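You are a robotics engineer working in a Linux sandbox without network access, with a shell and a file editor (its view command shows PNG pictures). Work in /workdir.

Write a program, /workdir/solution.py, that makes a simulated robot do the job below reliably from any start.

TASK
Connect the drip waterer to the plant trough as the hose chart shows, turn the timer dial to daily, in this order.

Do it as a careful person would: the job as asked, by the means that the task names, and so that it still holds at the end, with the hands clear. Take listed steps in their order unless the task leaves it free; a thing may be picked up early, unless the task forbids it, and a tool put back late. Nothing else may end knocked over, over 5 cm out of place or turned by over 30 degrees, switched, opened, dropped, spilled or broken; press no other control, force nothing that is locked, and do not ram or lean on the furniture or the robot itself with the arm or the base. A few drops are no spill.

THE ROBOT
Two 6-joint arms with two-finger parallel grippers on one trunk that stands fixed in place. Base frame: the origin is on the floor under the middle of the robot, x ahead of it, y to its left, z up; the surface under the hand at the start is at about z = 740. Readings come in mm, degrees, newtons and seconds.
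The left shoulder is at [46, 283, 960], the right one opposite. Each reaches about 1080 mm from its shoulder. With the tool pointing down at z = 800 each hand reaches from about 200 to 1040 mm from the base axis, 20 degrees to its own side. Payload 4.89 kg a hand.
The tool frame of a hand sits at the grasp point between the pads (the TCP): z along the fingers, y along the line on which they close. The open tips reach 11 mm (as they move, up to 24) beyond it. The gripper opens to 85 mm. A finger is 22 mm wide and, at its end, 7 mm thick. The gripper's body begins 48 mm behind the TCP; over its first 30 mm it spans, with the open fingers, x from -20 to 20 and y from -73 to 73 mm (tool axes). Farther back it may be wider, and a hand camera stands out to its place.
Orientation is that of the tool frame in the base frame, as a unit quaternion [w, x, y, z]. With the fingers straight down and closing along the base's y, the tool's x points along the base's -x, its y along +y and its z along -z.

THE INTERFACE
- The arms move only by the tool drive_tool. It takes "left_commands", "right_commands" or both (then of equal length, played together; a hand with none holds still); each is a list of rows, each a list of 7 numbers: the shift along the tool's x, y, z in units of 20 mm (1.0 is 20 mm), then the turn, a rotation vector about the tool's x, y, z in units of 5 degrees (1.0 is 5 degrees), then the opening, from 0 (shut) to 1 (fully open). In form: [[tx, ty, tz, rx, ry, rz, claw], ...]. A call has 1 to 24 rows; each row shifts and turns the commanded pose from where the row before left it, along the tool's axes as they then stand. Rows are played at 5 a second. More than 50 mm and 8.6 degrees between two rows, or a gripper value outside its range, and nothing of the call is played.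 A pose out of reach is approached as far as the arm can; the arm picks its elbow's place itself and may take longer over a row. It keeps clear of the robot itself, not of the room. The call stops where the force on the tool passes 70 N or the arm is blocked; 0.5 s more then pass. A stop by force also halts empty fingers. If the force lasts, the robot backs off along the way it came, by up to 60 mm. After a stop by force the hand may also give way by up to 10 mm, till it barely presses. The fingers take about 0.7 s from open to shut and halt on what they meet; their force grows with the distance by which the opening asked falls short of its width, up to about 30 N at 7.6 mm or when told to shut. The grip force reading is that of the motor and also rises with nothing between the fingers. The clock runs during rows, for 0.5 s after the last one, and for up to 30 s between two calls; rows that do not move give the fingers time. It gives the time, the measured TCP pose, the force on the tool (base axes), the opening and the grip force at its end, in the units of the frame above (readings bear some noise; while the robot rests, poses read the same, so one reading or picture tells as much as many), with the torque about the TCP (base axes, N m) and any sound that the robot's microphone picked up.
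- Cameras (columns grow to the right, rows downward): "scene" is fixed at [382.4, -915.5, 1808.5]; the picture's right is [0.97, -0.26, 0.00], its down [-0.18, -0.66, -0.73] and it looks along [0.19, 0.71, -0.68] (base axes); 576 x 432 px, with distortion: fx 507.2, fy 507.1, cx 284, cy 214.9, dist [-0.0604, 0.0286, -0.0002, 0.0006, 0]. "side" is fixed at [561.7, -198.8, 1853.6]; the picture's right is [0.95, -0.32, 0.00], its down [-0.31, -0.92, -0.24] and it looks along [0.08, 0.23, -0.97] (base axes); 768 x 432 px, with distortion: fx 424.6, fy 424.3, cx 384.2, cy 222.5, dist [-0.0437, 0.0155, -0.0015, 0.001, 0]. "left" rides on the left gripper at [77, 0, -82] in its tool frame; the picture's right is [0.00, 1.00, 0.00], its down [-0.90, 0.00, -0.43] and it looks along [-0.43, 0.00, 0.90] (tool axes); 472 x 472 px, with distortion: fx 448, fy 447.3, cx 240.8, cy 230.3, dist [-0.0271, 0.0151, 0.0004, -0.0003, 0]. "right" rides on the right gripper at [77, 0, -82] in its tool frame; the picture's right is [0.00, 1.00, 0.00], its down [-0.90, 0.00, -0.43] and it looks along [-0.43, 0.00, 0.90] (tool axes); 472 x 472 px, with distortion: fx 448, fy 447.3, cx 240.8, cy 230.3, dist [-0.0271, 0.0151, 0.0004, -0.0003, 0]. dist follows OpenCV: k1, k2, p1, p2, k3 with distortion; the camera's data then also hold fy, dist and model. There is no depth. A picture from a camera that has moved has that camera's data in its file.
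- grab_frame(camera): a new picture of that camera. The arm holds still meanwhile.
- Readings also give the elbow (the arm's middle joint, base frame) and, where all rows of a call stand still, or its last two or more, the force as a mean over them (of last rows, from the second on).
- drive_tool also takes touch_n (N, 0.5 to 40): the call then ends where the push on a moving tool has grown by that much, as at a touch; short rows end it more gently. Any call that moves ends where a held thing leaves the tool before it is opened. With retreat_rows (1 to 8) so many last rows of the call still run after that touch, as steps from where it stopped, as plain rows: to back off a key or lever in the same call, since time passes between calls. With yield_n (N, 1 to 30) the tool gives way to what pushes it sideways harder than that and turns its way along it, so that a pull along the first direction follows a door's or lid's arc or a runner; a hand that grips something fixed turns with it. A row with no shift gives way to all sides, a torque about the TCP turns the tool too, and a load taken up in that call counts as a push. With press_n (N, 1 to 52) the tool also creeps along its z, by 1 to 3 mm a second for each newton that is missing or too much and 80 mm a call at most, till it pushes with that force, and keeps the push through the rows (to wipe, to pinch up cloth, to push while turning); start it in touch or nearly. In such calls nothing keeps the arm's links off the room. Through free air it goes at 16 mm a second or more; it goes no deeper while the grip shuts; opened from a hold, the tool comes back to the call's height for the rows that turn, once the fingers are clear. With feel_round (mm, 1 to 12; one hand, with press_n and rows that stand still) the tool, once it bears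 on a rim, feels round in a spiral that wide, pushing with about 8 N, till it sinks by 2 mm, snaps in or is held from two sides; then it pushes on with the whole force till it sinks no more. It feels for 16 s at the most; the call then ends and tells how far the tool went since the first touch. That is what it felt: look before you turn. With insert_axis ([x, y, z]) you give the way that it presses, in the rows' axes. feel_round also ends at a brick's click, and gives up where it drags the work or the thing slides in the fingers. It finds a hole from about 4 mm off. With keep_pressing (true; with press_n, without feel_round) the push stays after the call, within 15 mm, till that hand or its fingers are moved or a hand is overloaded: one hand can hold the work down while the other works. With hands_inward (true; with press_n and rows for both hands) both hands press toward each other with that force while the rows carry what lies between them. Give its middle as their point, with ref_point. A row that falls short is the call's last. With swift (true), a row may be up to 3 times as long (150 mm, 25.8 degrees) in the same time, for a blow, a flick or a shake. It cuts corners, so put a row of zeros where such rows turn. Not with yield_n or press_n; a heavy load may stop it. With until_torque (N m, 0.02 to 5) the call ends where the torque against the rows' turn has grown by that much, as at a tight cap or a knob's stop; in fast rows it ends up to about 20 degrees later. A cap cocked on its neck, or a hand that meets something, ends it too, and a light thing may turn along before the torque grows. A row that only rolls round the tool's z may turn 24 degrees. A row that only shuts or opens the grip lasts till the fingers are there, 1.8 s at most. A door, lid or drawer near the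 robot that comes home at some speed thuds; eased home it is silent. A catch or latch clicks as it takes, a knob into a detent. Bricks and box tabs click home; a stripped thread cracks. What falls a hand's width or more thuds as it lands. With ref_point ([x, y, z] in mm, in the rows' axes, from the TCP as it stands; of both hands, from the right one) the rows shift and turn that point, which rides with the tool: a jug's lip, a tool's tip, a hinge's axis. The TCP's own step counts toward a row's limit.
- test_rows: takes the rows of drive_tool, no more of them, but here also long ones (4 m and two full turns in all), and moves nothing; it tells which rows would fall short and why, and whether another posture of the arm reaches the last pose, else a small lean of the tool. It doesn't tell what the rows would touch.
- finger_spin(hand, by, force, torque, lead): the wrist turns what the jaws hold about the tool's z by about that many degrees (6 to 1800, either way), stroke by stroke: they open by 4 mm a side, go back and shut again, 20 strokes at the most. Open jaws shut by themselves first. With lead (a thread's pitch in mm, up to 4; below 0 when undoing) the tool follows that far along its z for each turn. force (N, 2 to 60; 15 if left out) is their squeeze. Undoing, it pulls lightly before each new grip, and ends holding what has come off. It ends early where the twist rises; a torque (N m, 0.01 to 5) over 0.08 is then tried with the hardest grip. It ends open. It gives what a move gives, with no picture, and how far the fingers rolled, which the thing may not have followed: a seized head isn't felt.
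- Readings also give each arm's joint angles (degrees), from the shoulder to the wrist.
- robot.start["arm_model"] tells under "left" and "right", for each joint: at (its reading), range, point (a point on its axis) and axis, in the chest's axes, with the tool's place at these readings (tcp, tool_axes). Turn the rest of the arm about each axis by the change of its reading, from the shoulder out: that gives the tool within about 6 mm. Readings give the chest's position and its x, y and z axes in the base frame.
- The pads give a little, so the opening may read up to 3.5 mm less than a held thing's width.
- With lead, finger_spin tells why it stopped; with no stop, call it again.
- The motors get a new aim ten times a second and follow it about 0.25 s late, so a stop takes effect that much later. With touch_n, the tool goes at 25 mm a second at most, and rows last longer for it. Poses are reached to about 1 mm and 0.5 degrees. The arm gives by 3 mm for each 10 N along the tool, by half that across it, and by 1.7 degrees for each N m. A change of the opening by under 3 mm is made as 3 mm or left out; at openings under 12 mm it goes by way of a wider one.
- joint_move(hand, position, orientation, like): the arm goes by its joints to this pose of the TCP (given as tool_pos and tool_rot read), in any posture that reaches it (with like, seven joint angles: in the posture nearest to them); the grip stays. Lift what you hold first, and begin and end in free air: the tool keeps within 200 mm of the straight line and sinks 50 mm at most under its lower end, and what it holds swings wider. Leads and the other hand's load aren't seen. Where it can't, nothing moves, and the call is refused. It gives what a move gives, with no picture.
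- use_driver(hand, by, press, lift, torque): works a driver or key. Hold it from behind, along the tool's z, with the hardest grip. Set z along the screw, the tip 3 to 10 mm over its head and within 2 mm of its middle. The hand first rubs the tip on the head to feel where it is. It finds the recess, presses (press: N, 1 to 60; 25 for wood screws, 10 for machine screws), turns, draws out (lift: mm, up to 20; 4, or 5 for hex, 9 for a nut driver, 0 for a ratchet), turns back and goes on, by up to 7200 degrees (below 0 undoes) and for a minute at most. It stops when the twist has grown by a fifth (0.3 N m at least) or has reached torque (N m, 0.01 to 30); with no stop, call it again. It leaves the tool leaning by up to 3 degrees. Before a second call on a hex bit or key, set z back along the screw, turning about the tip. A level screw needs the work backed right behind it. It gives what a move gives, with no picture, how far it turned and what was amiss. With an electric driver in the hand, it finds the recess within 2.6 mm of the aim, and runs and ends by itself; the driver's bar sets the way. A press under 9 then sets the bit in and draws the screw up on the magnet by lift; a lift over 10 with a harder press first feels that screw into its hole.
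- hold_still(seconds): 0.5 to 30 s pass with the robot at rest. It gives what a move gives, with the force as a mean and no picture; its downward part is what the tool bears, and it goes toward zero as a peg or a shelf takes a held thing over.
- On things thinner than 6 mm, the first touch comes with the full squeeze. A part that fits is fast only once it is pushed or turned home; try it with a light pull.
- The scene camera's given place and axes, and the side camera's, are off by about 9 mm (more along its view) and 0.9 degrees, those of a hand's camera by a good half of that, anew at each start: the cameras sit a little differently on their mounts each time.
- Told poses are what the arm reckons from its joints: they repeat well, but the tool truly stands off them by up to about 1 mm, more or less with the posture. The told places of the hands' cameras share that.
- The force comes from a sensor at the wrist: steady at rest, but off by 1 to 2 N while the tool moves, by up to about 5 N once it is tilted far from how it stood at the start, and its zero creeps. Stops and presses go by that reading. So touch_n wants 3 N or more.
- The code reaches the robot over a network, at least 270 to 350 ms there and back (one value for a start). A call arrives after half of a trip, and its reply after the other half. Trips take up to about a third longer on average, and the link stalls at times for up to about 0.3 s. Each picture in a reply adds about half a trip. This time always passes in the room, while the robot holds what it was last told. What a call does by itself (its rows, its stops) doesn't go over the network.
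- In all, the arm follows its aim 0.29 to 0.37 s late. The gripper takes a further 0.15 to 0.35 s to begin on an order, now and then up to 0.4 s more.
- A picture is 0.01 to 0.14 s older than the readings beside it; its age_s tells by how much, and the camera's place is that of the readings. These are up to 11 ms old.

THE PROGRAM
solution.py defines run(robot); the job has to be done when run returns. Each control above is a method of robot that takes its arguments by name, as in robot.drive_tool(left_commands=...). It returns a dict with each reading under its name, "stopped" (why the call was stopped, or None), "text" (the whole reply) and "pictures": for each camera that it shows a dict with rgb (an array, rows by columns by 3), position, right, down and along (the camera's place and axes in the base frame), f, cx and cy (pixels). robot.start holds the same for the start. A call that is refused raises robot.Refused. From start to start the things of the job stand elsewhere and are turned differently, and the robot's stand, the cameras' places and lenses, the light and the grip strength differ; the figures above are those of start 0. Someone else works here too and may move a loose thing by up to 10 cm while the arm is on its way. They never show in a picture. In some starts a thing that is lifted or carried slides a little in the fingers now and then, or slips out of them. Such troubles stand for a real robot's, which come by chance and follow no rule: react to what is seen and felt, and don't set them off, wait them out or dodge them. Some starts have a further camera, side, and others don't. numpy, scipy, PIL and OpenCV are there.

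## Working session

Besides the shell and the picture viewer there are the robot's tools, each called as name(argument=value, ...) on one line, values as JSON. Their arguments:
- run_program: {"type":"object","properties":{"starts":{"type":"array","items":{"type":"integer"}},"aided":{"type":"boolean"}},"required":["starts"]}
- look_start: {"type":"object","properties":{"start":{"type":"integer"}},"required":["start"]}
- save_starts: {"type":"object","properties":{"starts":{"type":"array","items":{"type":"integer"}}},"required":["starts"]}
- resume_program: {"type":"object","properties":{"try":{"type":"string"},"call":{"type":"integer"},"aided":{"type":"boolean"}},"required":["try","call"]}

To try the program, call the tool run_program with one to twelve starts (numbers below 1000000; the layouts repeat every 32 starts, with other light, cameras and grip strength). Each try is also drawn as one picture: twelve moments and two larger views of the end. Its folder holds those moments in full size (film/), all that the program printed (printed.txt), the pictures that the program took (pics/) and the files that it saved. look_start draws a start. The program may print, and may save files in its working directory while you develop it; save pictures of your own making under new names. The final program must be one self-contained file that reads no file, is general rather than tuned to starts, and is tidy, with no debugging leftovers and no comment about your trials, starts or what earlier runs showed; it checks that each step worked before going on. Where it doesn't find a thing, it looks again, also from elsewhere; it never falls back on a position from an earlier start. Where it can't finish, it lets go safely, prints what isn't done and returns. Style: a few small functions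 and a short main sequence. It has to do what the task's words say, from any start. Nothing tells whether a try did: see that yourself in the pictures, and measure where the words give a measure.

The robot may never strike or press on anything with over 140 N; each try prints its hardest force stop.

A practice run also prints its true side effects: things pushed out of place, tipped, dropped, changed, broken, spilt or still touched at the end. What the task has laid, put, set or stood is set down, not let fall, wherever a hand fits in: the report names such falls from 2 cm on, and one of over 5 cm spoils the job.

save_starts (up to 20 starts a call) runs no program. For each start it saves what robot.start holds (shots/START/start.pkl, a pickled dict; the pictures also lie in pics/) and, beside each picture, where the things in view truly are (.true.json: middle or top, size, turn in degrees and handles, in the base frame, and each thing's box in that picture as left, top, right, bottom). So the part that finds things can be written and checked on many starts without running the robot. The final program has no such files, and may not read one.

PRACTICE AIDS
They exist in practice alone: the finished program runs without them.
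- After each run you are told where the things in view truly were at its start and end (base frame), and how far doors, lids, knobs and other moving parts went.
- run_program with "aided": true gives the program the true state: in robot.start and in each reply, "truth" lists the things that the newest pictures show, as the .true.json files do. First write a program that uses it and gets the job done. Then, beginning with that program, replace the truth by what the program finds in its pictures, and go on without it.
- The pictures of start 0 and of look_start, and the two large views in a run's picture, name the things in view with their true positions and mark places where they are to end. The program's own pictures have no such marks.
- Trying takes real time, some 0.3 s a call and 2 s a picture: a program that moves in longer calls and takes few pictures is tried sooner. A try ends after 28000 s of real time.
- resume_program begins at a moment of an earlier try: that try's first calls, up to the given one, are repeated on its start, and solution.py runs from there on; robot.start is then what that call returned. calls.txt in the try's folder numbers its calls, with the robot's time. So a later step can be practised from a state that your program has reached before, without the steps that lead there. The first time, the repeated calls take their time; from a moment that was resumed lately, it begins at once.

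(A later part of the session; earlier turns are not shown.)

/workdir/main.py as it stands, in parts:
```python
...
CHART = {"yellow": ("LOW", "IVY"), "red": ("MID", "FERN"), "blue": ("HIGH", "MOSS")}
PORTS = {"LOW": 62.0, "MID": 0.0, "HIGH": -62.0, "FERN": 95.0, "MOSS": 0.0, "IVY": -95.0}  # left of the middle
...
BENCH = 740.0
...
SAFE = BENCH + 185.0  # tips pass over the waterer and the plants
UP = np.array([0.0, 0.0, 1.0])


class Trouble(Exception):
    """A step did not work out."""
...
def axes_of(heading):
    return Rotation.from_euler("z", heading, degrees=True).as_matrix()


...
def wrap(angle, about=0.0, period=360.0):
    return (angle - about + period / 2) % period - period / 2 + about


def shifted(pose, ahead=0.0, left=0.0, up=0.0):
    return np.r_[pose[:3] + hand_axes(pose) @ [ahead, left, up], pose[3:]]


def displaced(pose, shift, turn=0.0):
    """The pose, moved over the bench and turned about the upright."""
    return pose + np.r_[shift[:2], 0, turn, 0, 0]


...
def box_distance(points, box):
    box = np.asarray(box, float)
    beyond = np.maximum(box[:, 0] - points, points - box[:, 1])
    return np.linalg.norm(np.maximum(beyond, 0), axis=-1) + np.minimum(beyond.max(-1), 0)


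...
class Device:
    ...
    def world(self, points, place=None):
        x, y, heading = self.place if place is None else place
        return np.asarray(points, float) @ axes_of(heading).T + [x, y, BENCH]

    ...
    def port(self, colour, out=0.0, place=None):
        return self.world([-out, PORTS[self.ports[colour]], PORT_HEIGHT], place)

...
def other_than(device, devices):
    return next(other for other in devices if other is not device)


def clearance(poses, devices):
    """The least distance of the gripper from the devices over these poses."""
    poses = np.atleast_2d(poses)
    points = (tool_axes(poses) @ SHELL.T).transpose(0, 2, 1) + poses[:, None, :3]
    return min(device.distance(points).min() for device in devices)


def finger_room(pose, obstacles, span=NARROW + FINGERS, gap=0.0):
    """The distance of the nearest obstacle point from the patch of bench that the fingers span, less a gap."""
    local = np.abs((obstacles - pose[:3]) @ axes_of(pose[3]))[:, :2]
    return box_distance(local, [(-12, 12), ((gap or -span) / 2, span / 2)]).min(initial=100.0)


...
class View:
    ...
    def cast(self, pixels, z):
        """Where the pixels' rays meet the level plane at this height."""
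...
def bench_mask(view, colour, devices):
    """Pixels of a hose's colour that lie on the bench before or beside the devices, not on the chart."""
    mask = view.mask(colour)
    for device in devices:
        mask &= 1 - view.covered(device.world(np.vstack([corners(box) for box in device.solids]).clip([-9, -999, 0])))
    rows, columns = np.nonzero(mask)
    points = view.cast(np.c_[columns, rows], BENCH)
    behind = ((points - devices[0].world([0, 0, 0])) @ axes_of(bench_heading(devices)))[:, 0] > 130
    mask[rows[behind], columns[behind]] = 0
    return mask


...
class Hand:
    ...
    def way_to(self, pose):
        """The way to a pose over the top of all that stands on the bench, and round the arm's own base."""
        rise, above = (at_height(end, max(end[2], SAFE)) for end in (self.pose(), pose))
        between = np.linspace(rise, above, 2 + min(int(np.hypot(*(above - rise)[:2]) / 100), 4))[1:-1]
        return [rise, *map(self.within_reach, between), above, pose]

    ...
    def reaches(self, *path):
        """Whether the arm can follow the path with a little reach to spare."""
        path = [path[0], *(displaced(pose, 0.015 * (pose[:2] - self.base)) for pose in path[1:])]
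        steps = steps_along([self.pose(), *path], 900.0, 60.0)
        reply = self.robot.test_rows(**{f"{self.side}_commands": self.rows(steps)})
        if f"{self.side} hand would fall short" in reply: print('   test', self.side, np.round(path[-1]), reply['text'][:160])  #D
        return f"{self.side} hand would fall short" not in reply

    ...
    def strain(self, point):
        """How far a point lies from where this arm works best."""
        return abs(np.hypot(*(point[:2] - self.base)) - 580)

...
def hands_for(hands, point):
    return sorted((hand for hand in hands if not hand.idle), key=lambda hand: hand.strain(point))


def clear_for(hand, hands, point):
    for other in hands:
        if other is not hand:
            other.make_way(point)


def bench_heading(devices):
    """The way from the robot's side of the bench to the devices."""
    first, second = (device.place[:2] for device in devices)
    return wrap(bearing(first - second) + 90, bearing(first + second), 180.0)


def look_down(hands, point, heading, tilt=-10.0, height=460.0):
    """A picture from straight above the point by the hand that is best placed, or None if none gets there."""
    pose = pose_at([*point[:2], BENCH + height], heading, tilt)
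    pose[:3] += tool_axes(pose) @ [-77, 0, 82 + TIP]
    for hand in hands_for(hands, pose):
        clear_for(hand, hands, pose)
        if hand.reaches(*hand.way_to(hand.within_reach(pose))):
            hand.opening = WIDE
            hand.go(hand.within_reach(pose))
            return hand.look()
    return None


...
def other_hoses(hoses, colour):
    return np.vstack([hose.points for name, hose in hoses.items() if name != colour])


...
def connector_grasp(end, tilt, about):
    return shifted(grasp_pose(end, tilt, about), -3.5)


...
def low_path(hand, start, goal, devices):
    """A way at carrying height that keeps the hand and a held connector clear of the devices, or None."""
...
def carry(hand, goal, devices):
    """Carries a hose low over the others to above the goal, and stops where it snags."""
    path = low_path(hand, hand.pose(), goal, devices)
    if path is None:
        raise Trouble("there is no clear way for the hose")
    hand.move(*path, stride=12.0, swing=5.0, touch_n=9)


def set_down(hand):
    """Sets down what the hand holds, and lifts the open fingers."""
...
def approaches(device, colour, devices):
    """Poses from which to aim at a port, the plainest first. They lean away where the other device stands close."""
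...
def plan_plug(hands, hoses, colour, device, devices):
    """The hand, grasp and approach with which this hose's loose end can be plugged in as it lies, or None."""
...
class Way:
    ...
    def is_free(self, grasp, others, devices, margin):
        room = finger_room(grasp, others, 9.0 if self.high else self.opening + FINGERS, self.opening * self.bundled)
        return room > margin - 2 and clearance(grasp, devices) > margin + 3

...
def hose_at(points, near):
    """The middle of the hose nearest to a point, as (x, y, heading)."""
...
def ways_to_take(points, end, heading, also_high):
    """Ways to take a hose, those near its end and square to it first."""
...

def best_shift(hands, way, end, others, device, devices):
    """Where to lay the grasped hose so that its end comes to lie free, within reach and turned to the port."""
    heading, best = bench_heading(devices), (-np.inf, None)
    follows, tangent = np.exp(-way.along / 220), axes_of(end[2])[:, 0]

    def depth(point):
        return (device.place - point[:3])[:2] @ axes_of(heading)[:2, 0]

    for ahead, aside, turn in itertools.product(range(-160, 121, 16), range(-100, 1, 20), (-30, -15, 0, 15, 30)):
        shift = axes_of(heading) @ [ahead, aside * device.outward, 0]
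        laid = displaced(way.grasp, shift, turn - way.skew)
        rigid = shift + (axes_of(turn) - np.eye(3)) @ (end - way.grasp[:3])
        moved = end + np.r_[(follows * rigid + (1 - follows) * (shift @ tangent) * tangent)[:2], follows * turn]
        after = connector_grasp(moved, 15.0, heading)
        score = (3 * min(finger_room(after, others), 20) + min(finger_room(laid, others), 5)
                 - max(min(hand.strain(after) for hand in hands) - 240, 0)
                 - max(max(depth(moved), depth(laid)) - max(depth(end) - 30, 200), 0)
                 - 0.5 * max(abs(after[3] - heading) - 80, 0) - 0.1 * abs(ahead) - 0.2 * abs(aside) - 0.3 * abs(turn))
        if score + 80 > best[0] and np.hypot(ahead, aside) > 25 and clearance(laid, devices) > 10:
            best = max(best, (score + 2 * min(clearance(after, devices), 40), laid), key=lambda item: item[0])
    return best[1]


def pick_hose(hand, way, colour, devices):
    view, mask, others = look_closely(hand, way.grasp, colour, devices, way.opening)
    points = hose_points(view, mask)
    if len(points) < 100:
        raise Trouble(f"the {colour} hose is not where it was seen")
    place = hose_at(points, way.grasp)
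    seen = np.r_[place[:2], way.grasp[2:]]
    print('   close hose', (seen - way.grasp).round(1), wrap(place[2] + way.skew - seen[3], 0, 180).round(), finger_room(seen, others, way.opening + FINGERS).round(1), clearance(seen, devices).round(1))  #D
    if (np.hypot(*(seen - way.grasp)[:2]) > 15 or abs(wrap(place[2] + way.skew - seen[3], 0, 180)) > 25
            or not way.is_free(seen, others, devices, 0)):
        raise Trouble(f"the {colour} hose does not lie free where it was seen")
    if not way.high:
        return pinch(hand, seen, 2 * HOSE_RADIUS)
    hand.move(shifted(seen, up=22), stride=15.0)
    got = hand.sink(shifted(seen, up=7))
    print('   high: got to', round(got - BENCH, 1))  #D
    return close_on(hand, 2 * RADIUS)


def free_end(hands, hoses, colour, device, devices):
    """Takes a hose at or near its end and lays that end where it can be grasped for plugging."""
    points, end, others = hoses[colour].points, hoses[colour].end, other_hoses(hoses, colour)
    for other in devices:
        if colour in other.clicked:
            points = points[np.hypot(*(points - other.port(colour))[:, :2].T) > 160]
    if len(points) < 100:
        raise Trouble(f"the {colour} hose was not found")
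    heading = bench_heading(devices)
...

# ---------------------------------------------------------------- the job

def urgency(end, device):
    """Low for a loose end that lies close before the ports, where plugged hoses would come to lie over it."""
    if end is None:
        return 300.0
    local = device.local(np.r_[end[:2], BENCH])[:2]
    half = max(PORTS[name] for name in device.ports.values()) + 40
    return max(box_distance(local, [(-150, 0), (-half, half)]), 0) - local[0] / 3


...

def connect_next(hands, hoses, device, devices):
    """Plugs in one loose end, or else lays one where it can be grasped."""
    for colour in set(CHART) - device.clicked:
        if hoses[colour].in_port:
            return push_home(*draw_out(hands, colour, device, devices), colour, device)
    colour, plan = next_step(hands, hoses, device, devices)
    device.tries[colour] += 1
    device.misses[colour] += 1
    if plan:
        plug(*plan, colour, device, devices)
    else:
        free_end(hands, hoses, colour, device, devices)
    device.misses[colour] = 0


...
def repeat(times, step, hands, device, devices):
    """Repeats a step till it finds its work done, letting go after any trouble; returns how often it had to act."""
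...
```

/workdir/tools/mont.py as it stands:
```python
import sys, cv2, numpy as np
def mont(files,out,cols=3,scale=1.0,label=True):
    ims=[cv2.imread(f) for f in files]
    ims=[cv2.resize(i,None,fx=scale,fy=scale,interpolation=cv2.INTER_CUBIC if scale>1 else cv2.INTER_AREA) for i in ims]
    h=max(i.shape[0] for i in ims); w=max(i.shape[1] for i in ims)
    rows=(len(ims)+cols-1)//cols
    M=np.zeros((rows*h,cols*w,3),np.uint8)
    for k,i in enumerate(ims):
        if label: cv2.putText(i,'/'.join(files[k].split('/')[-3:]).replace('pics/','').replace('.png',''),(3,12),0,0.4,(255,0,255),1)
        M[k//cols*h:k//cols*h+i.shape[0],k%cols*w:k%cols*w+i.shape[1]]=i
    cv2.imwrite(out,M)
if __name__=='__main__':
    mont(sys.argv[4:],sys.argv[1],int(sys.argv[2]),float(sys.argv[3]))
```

View /workdir/runs/018_start25/film.png

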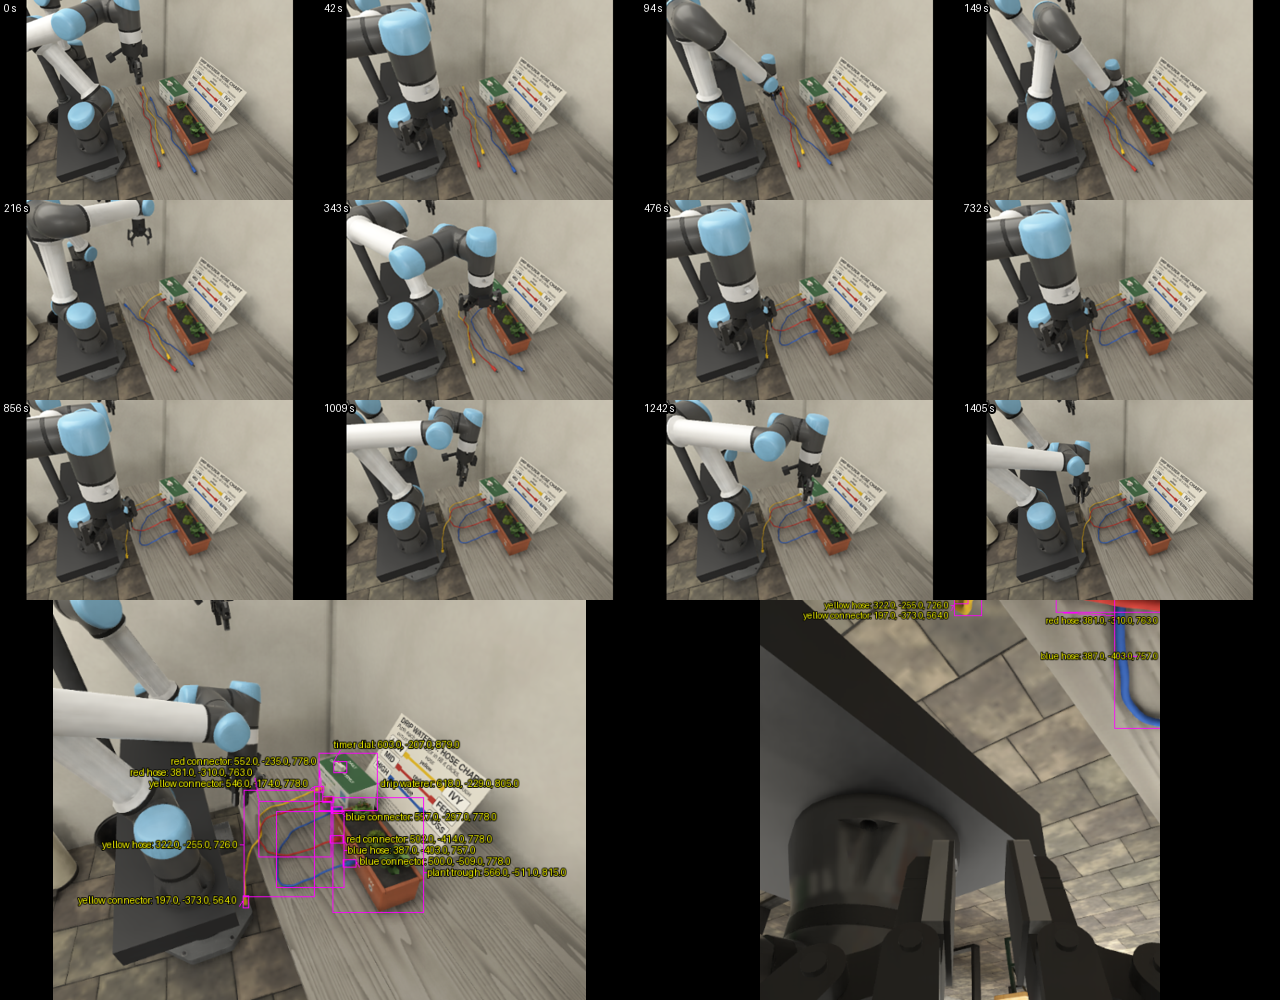

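```bash
cd /workdir && python3 tools/mont.py view/a.png 3 1.2 runs/018_start25/pics/{169,188,215,242,245,250}_right.png
```

```text
(no output)
```

View /workdir/view/a.png

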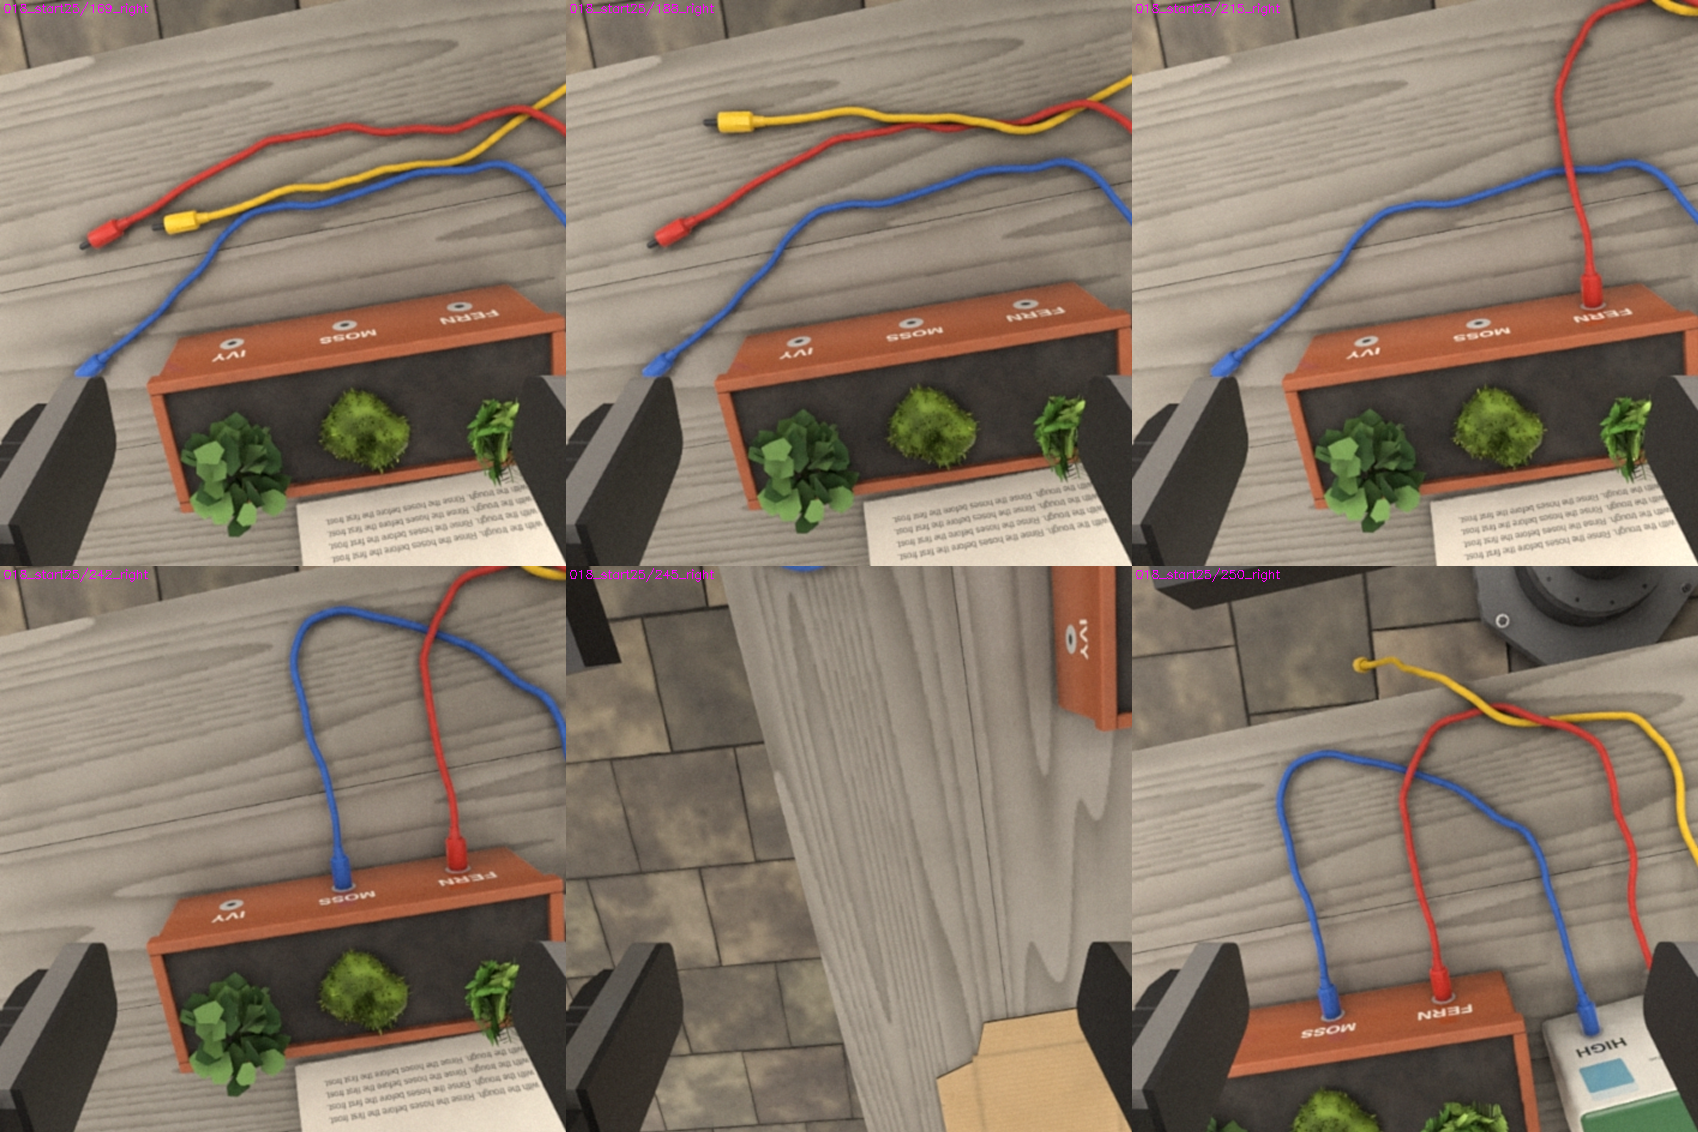

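```bash
cd /workdir && python3 - <<'EOF'
s=open('main.py').read()
def rep(a,b,n=1):
    global s
    assert s.count(a)==n,(a,s.count(a))
    s=s.replace(a,b)
def between(a,b): return s[s.index(a):s.index(b)]
bh=between('def bench_heading(','def look_down(')
rep(bh,'')
rep('def clearance(poses, devices):',bh+'''def depth(points, devices):
    """How far the points lie before the line through the devices' faces."""
    return (devices[0].place[:2] - points[..., :2]) @ axes_of(bench_heading(devices))[:2, 0]


def clearance(poses, devices):''')
rep('''    points = view.cast(np.c_[columns, rows], BENCH)
    behind = ((points - devices[0].world([0, 0, 0])) @ axes_of(bench_heading(devices)))[:, 0] > 130
''','''    behind = depth(view.cast(np.c_[columns, rows], BENCH), devices) < -130
''')
rep("UP = np.array([0.0, 0.0, 1.0])\n","FIRM = 245.0  # so far before the devices there is surely still bench\nUP = np.array([0.0, 0.0, 1.0])\n")
rep(between('def best_shift(','def pick_hose('),'''def best_shift(hands, way, end, deepest, others, device, devices):
    """Where to lay the grasped hose so that its end comes to lie free, within reach and turned to the port."""
    heading, best = bench_heading(devices), (-np.inf, None)
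    follows, tangent = np.exp(-way.along / 220), axes_of(end[2])[:, 0]
    for ahead, aside, turn in itertools.product(range(-160, 177, 16), range(-100, 1, 20), (-30, -15, 0, 15, 30)):
        shift = axes_of(heading) @ [ahead, aside * device.outward, 0]
        laid = displaced(way.grasp, shift, turn - way.skew)
        rigid = shift + (axes_of(turn) - np.eye(3)) @ (end - way.grasp[:3])
        moved = end + np.r_[(follows * rigid + (1 - follows) * (shift @ tangent) * tangent)[:2], follows * turn]
        after = connector_grasp(moved, 15.0, heading)
        score = (3 * min(finger_room(after, others), 20) + min(finger_room(laid, others), 5)
                 - max(min(hand.strain(after) for hand in hands) - 240, 0)
                 - max(depth(moved, devices) - deepest, depth(laid, devices) - deepest, 0)
                 - 0.5 * max(abs(after[3] - heading) - 80, 0) - 0.1 * abs(ahead) - 0.2 * abs(aside) - 0.3 * abs(turn))
        if score + 80 > best[0] and np.hypot(ahead, aside) > 25 and clearance(laid, devices) > 10:
            best = max(best, (score + 2 * min(clearance(after, devices), 40), laid), key=lambda item: item[0])
    return best[1]


''')
rep(between('def free_end(','# ---------------------------------------------------------------- the job'),'''def loose_part(hose, colour, device, devices):
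    """The points by which a hose may be taken, their end, and how far before the devices that end should lie."""
    points, other = hose.points, other_than(device, devices)
    if colour in other.clicked:
        points = points[np.hypot(*(points - other.port(colour))[:, :2].T) > 160]
    beyond = (depth(points, devices) > FIRM) & (hose.end is None)
    if (~beyond).sum() < 100:
        raise Trouble(f"the {colour} hose was not found")
    if hose.end is not None:
        return points, hose.end, max(depth(hose.end, devices) - 30, 200)
    hangs = beyond.sum() > 60  # its end may have slid over the bench's edge
    onward = bench_heading(devices) + (135 if hangs else 90) * device.outward
    points = points[~beyond]
    end = hose_at(points, points[np.argmax(points @ axes_of(onward)[:, 0])])
    return points, np.r_[end[:2], wrap(end[2], onward, 180.0)], 0 if hangs else 200


def free_end(hands, hoses, colour, device, devices):
    """Takes a hose at or near its end and lays that end where it can be grasped for plugging."""
    points, end, deepest = loose_part(hoses[colour], colour, device, devices)
    others, skipped = other_hoses(hoses, colour), 2 * (device.misses[colour] - 1)
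    ends_near = sum(hose.end is not None and np.hypot(*(hose.end - end)[:2]) < 36 for hose in hoses.values())
    also_high = hoses[colour].end is not None and ends_near == 1 and device.tries[colour] % 2 == 1
    ways = ways_to_take(points, end, bench_heading(devices), also_high)
    for way in itertools.islice((way for way in ways if way.is_free(way.grasp, others, devices, 3)), skipped, skipped + 12):
        laid = best_shift(hands, way, end, deepest, others, device, devices)
        for hand in hands_for(hands, way.grasp):
            path = laid is not None and hand.strain(way.grasp) < 420 and low_path(hand, way.grasp, laid, devices)
            if not path:
                continue
            clear_for(hand, hands, way.grasp)
            if hand.reaches(*hand.way_to(shifted(way.grasp, up=-5)), *path, laid, shifted(laid, up=150)):
                print('   SHIFT', colour, hand.side, way.grasp.round(), way.along, way.skew, 'high' * way.high, 'bundled' * way.bundled, laid.round(), 'end', end.round(), deepest)  #D
                pick_hose(hand, way, colour, devices)
                carry(hand, laid, devices)
                return set_down(hand)
    raise Trouble(f"the {colour} hose can't be taken anywhere")


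''')
rep(between('def urgency(','def connect_next('),'''def urgency(hose, colour, device, devices):
    """Low for the hose that should go in first; under 55, the others have to wait for it.

    A hose's first end goes early if it lies close before the ports, where plugged hoses would cover it. With
    its second end in, a hose bulges toward the bench's edge, so the one that lies farthest out goes first."""
    if abs(approaches(device, colour, devices)[0][5]) > 25:  # the leaning hand needs the next port empty
        return -500.0
    if hose.end is None:
        return 300.0
    if colour in other_than(device, devices).clicked:
        outer = np.abs(device.local(hose.points)[:, 1] * device.outward - 60) < 60
        return -depth(hose.points[outer] if outer.any() else hose.end, devices).mean()
    local = device.local(np.r_[hose.end[:2], BENCH])[:2]
    half = max(PORTS[name] for name in device.ports.values()) + 40
    return max(box_distance(local, [(-150, 0), (-half, half)]), 0) - local[0] / 3


def next_step(hands, hoses, device, devices):
    """The hose to work on next, and the plan for plugging it in if there is one."""
    ranks = {colour: urgency(hoses[colour], colour, device, devices) for colour in set(CHART) - device.clicked}
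    waiting = sorted(ranks, key=lambda colour: ranks[colour] + 60 * max(device.tries[colour] - 2, 0))
    print('   order', {c: round(ranks[c]) for c in waiting})  #D
    for colour in waiting:
        plan = device.misses[colour] % 4 < 2 and plan_plug(hands, hoses, colour, device, devices)
        if plan:
            return colour, plan
        if ranks[colour] < 55 and device.tries[colour] < 3:
            break
    return waiting[0], None


''')
rep('''        if f"{self.side} hand would fall short" in reply: print('   test', self.side, np.round(path[-1]), reply['text'][:160])  #D''',
'''        if f"{self.side} hand would fall short" in reply: print('   test', self.side, np.round(path[-1]), reply['text'].split('(')[1][:70])  #D''')
open('main.py','w').write(s)
EOF
grep -n "451\.\|45[0-9]\.[0-9] s" runs/018_start25/calls.txt | head -3
cat > /tmp/body.py <<'EOF'
    waterer.clicked = set(CHART); trough.clicked = {'red', 'blue'}
    repeat(8, connect, hands, trough, devices)
    repeat(8, connect, hands, waterer, devices)
EOF
python3 tools/mkresume.py 018_start25 /tmp/body.py
```

```text
200:200 451.3 s drive_tool
201:201 451.6 s test_rows
202:202 454.2 s drive_tool
```

resume_program(try="018_start25", call=200)

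```text
start 25: the program crashed; ended at 940 s after 200 calls; force stops 0; side effects: none; picture: runs/019_start25/film.png
truly, at the start (base frame, mm): yellow hose middle [430.0, -302.0, 744.0]; yellow connector middle [472.0, -16.0, 747.0], turned -19.0 degrees; yellow connector middle [389.0, -587.0, 747.0], turned -16.0 degrees; red hose middle [386.0, -361.0, 744.0]; red connector middle [431.0, -76.0, 747.0], turned -13.0 degrees; red connector middle [342.0, -646.0, 747.0], turned -16.0 degrees; blue hose middle [480.0, -449.0, 744.0]; blue connector middle [481.0, -161.0, 747.0], turned -12.0 degrees; blue connector middle [489.0, -737.0, 747.0], turned -9.0 degrees; timer dial middle [603.0, -207.0, 879.0], turned to 0.0 degrees (shut 0.0, open 180.0)
truly, at the end (base frame, mm): yellow hose middle [354.0, -223.0, 750.0]; yellow connector middle [546.0, -173.0, 778.0], turned -111.0 degrees; yellow connector middle [181.0, -335.0, 638.0], turned 119.0 degrees; red hose middle [382.0, -323.0, 762.0]; red connector middle [552.0, -235.0, 778.0], turned -85.0 degrees; red connector middle [502.0, -414.0, 778.0], turned 5.0 degrees; blue hose middle [387.0, -405.0, 756.0]; blue connector middle [557.0, -297.0, 778.0], turned 98.0 degrees; blue connector middle [500.0, -509.0, 778.0], turned 81.0 degrees; timer dial middle [603.0, -207.0, 879.0], turned to 0.0 degrees (shut 0.0, open 180.0); drip waterer middle [618.0, -229.0, 805.0], turned -85.0 degrees; plant trough middle [566.0, -511.0, 815.0], turned -91.0 degrees; hose chart middle [797.0, -375.0, 873.0], turned -89.0 degrees
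truly, parts that move: timer dial turns from 0 (shut) to 180 (open) degrees: 0 at the start, 0 to 0 on the way, 0 at the end
e hose [ 2.1 -1.8  0.   0.   0.   0. ] -2.0 6.8 79.2
   pinch: touched 0.4
   held width 4.4
SURVEY trough {'red', 'blue'} 757.2
   locate trough [ 509.6 -506.8   -1.3    0.3] moved [ 0.2  0.3 -0. ] 1.0 433
   in_port yellow True 0.0
   in_port red True 0.93
   in_port blue True 0.84
   test left [ 304. -300. 1078.  -11.  -15.    0.] row 6: the arm would meet the other arm; short by 54.0 mm and 1.0 degr
   connector [ 212.8 -351.5 -108.5] 0.62 0.52
   order {'yellow': 300}
   SHIFT yellow left [ 379. -200.  740.   67.    0.    0.] 100 0   [ 414. -187.  740.   97.    0.    0.] end [ 311. -273. -143.] 0
   close hose [ 0.9 -0.6  0.   0.   0.   0. ] 1.0 13.4 66.5
   pinch: touched 0.2
   held width 6.5
SURVEY trough {'red', 'blue'} 817.2
   locate trough [ 509.  -506.3   -1.4    0.9] moved [-0.7  0.5 -0. ] 1.0 433
   in_port yellow True 0.0
   in_port red True 0.89
   in_port blue True 0.83
   test left [ 304. -300. 1078.  -11.  -15.    0.] row 6: the arm would meet the other arm; short by 52.0 mm and 1.0 degr
   connector [ 211.5 -353.8 -116.7] 0.42 0.48
   order {'yellow': 300}
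   SHIFT yellow left [ 379. -199.  740.   66.    0.    0.] 100 0   [ 430. -189.  740.   96.    0.    0.] end [ 311. -271. -141.] 0
   close hose [ 0.9 -0.9  0.   0.   0.   0. ] 1.0 14.9 66.2
   pinch: touched 0.4
   held width 6.1
SURVEY trough {'red', 'blue'} 878.4
   locate trough [ 509.4 -506.9   -1.4   -0.2] moved [ 0.4 -0.6  0. ] 1.0 436
   in_port yellow True 0.0
   in_port red True 0.93
   in_port blue True 0.85
   test left [ 304. -300. 1078.  -11.  -15.    0.] row 6: the arm would meet the other arm; short by 47.0 mm and 1.0 degr
   connector [ 211.5 -343.6 -118.5] 0.53 0.51
   order {'yellow': 300}
   SHIFT yellow left [ 384. -201.  740.   66.    0.    0.] 100 0   [ 435. -191.  740.   96.    0.    0.] end [ 312. -269. -146.] 0
   close hose [ 1.  -0.9  0.   0.   0.   0. ] -0.0 12.0 62.9
   pinch: touched 0.4
   held width 5.5
Traceback (most recent call last):
  File "solution.py", line 1200, in run
    repeat(8, connect, hands, trough, devices)
    ~~~~~~^^^^^^^^^^^^^^^^^^^^^^^^^^^^^^^^^^^^
  File "solution.py", line 1164, in repeat
    raise Trouble(f"the work on the {device.name} did not come off")
<run_path>.Trouble: the work on the trough did not come off
```

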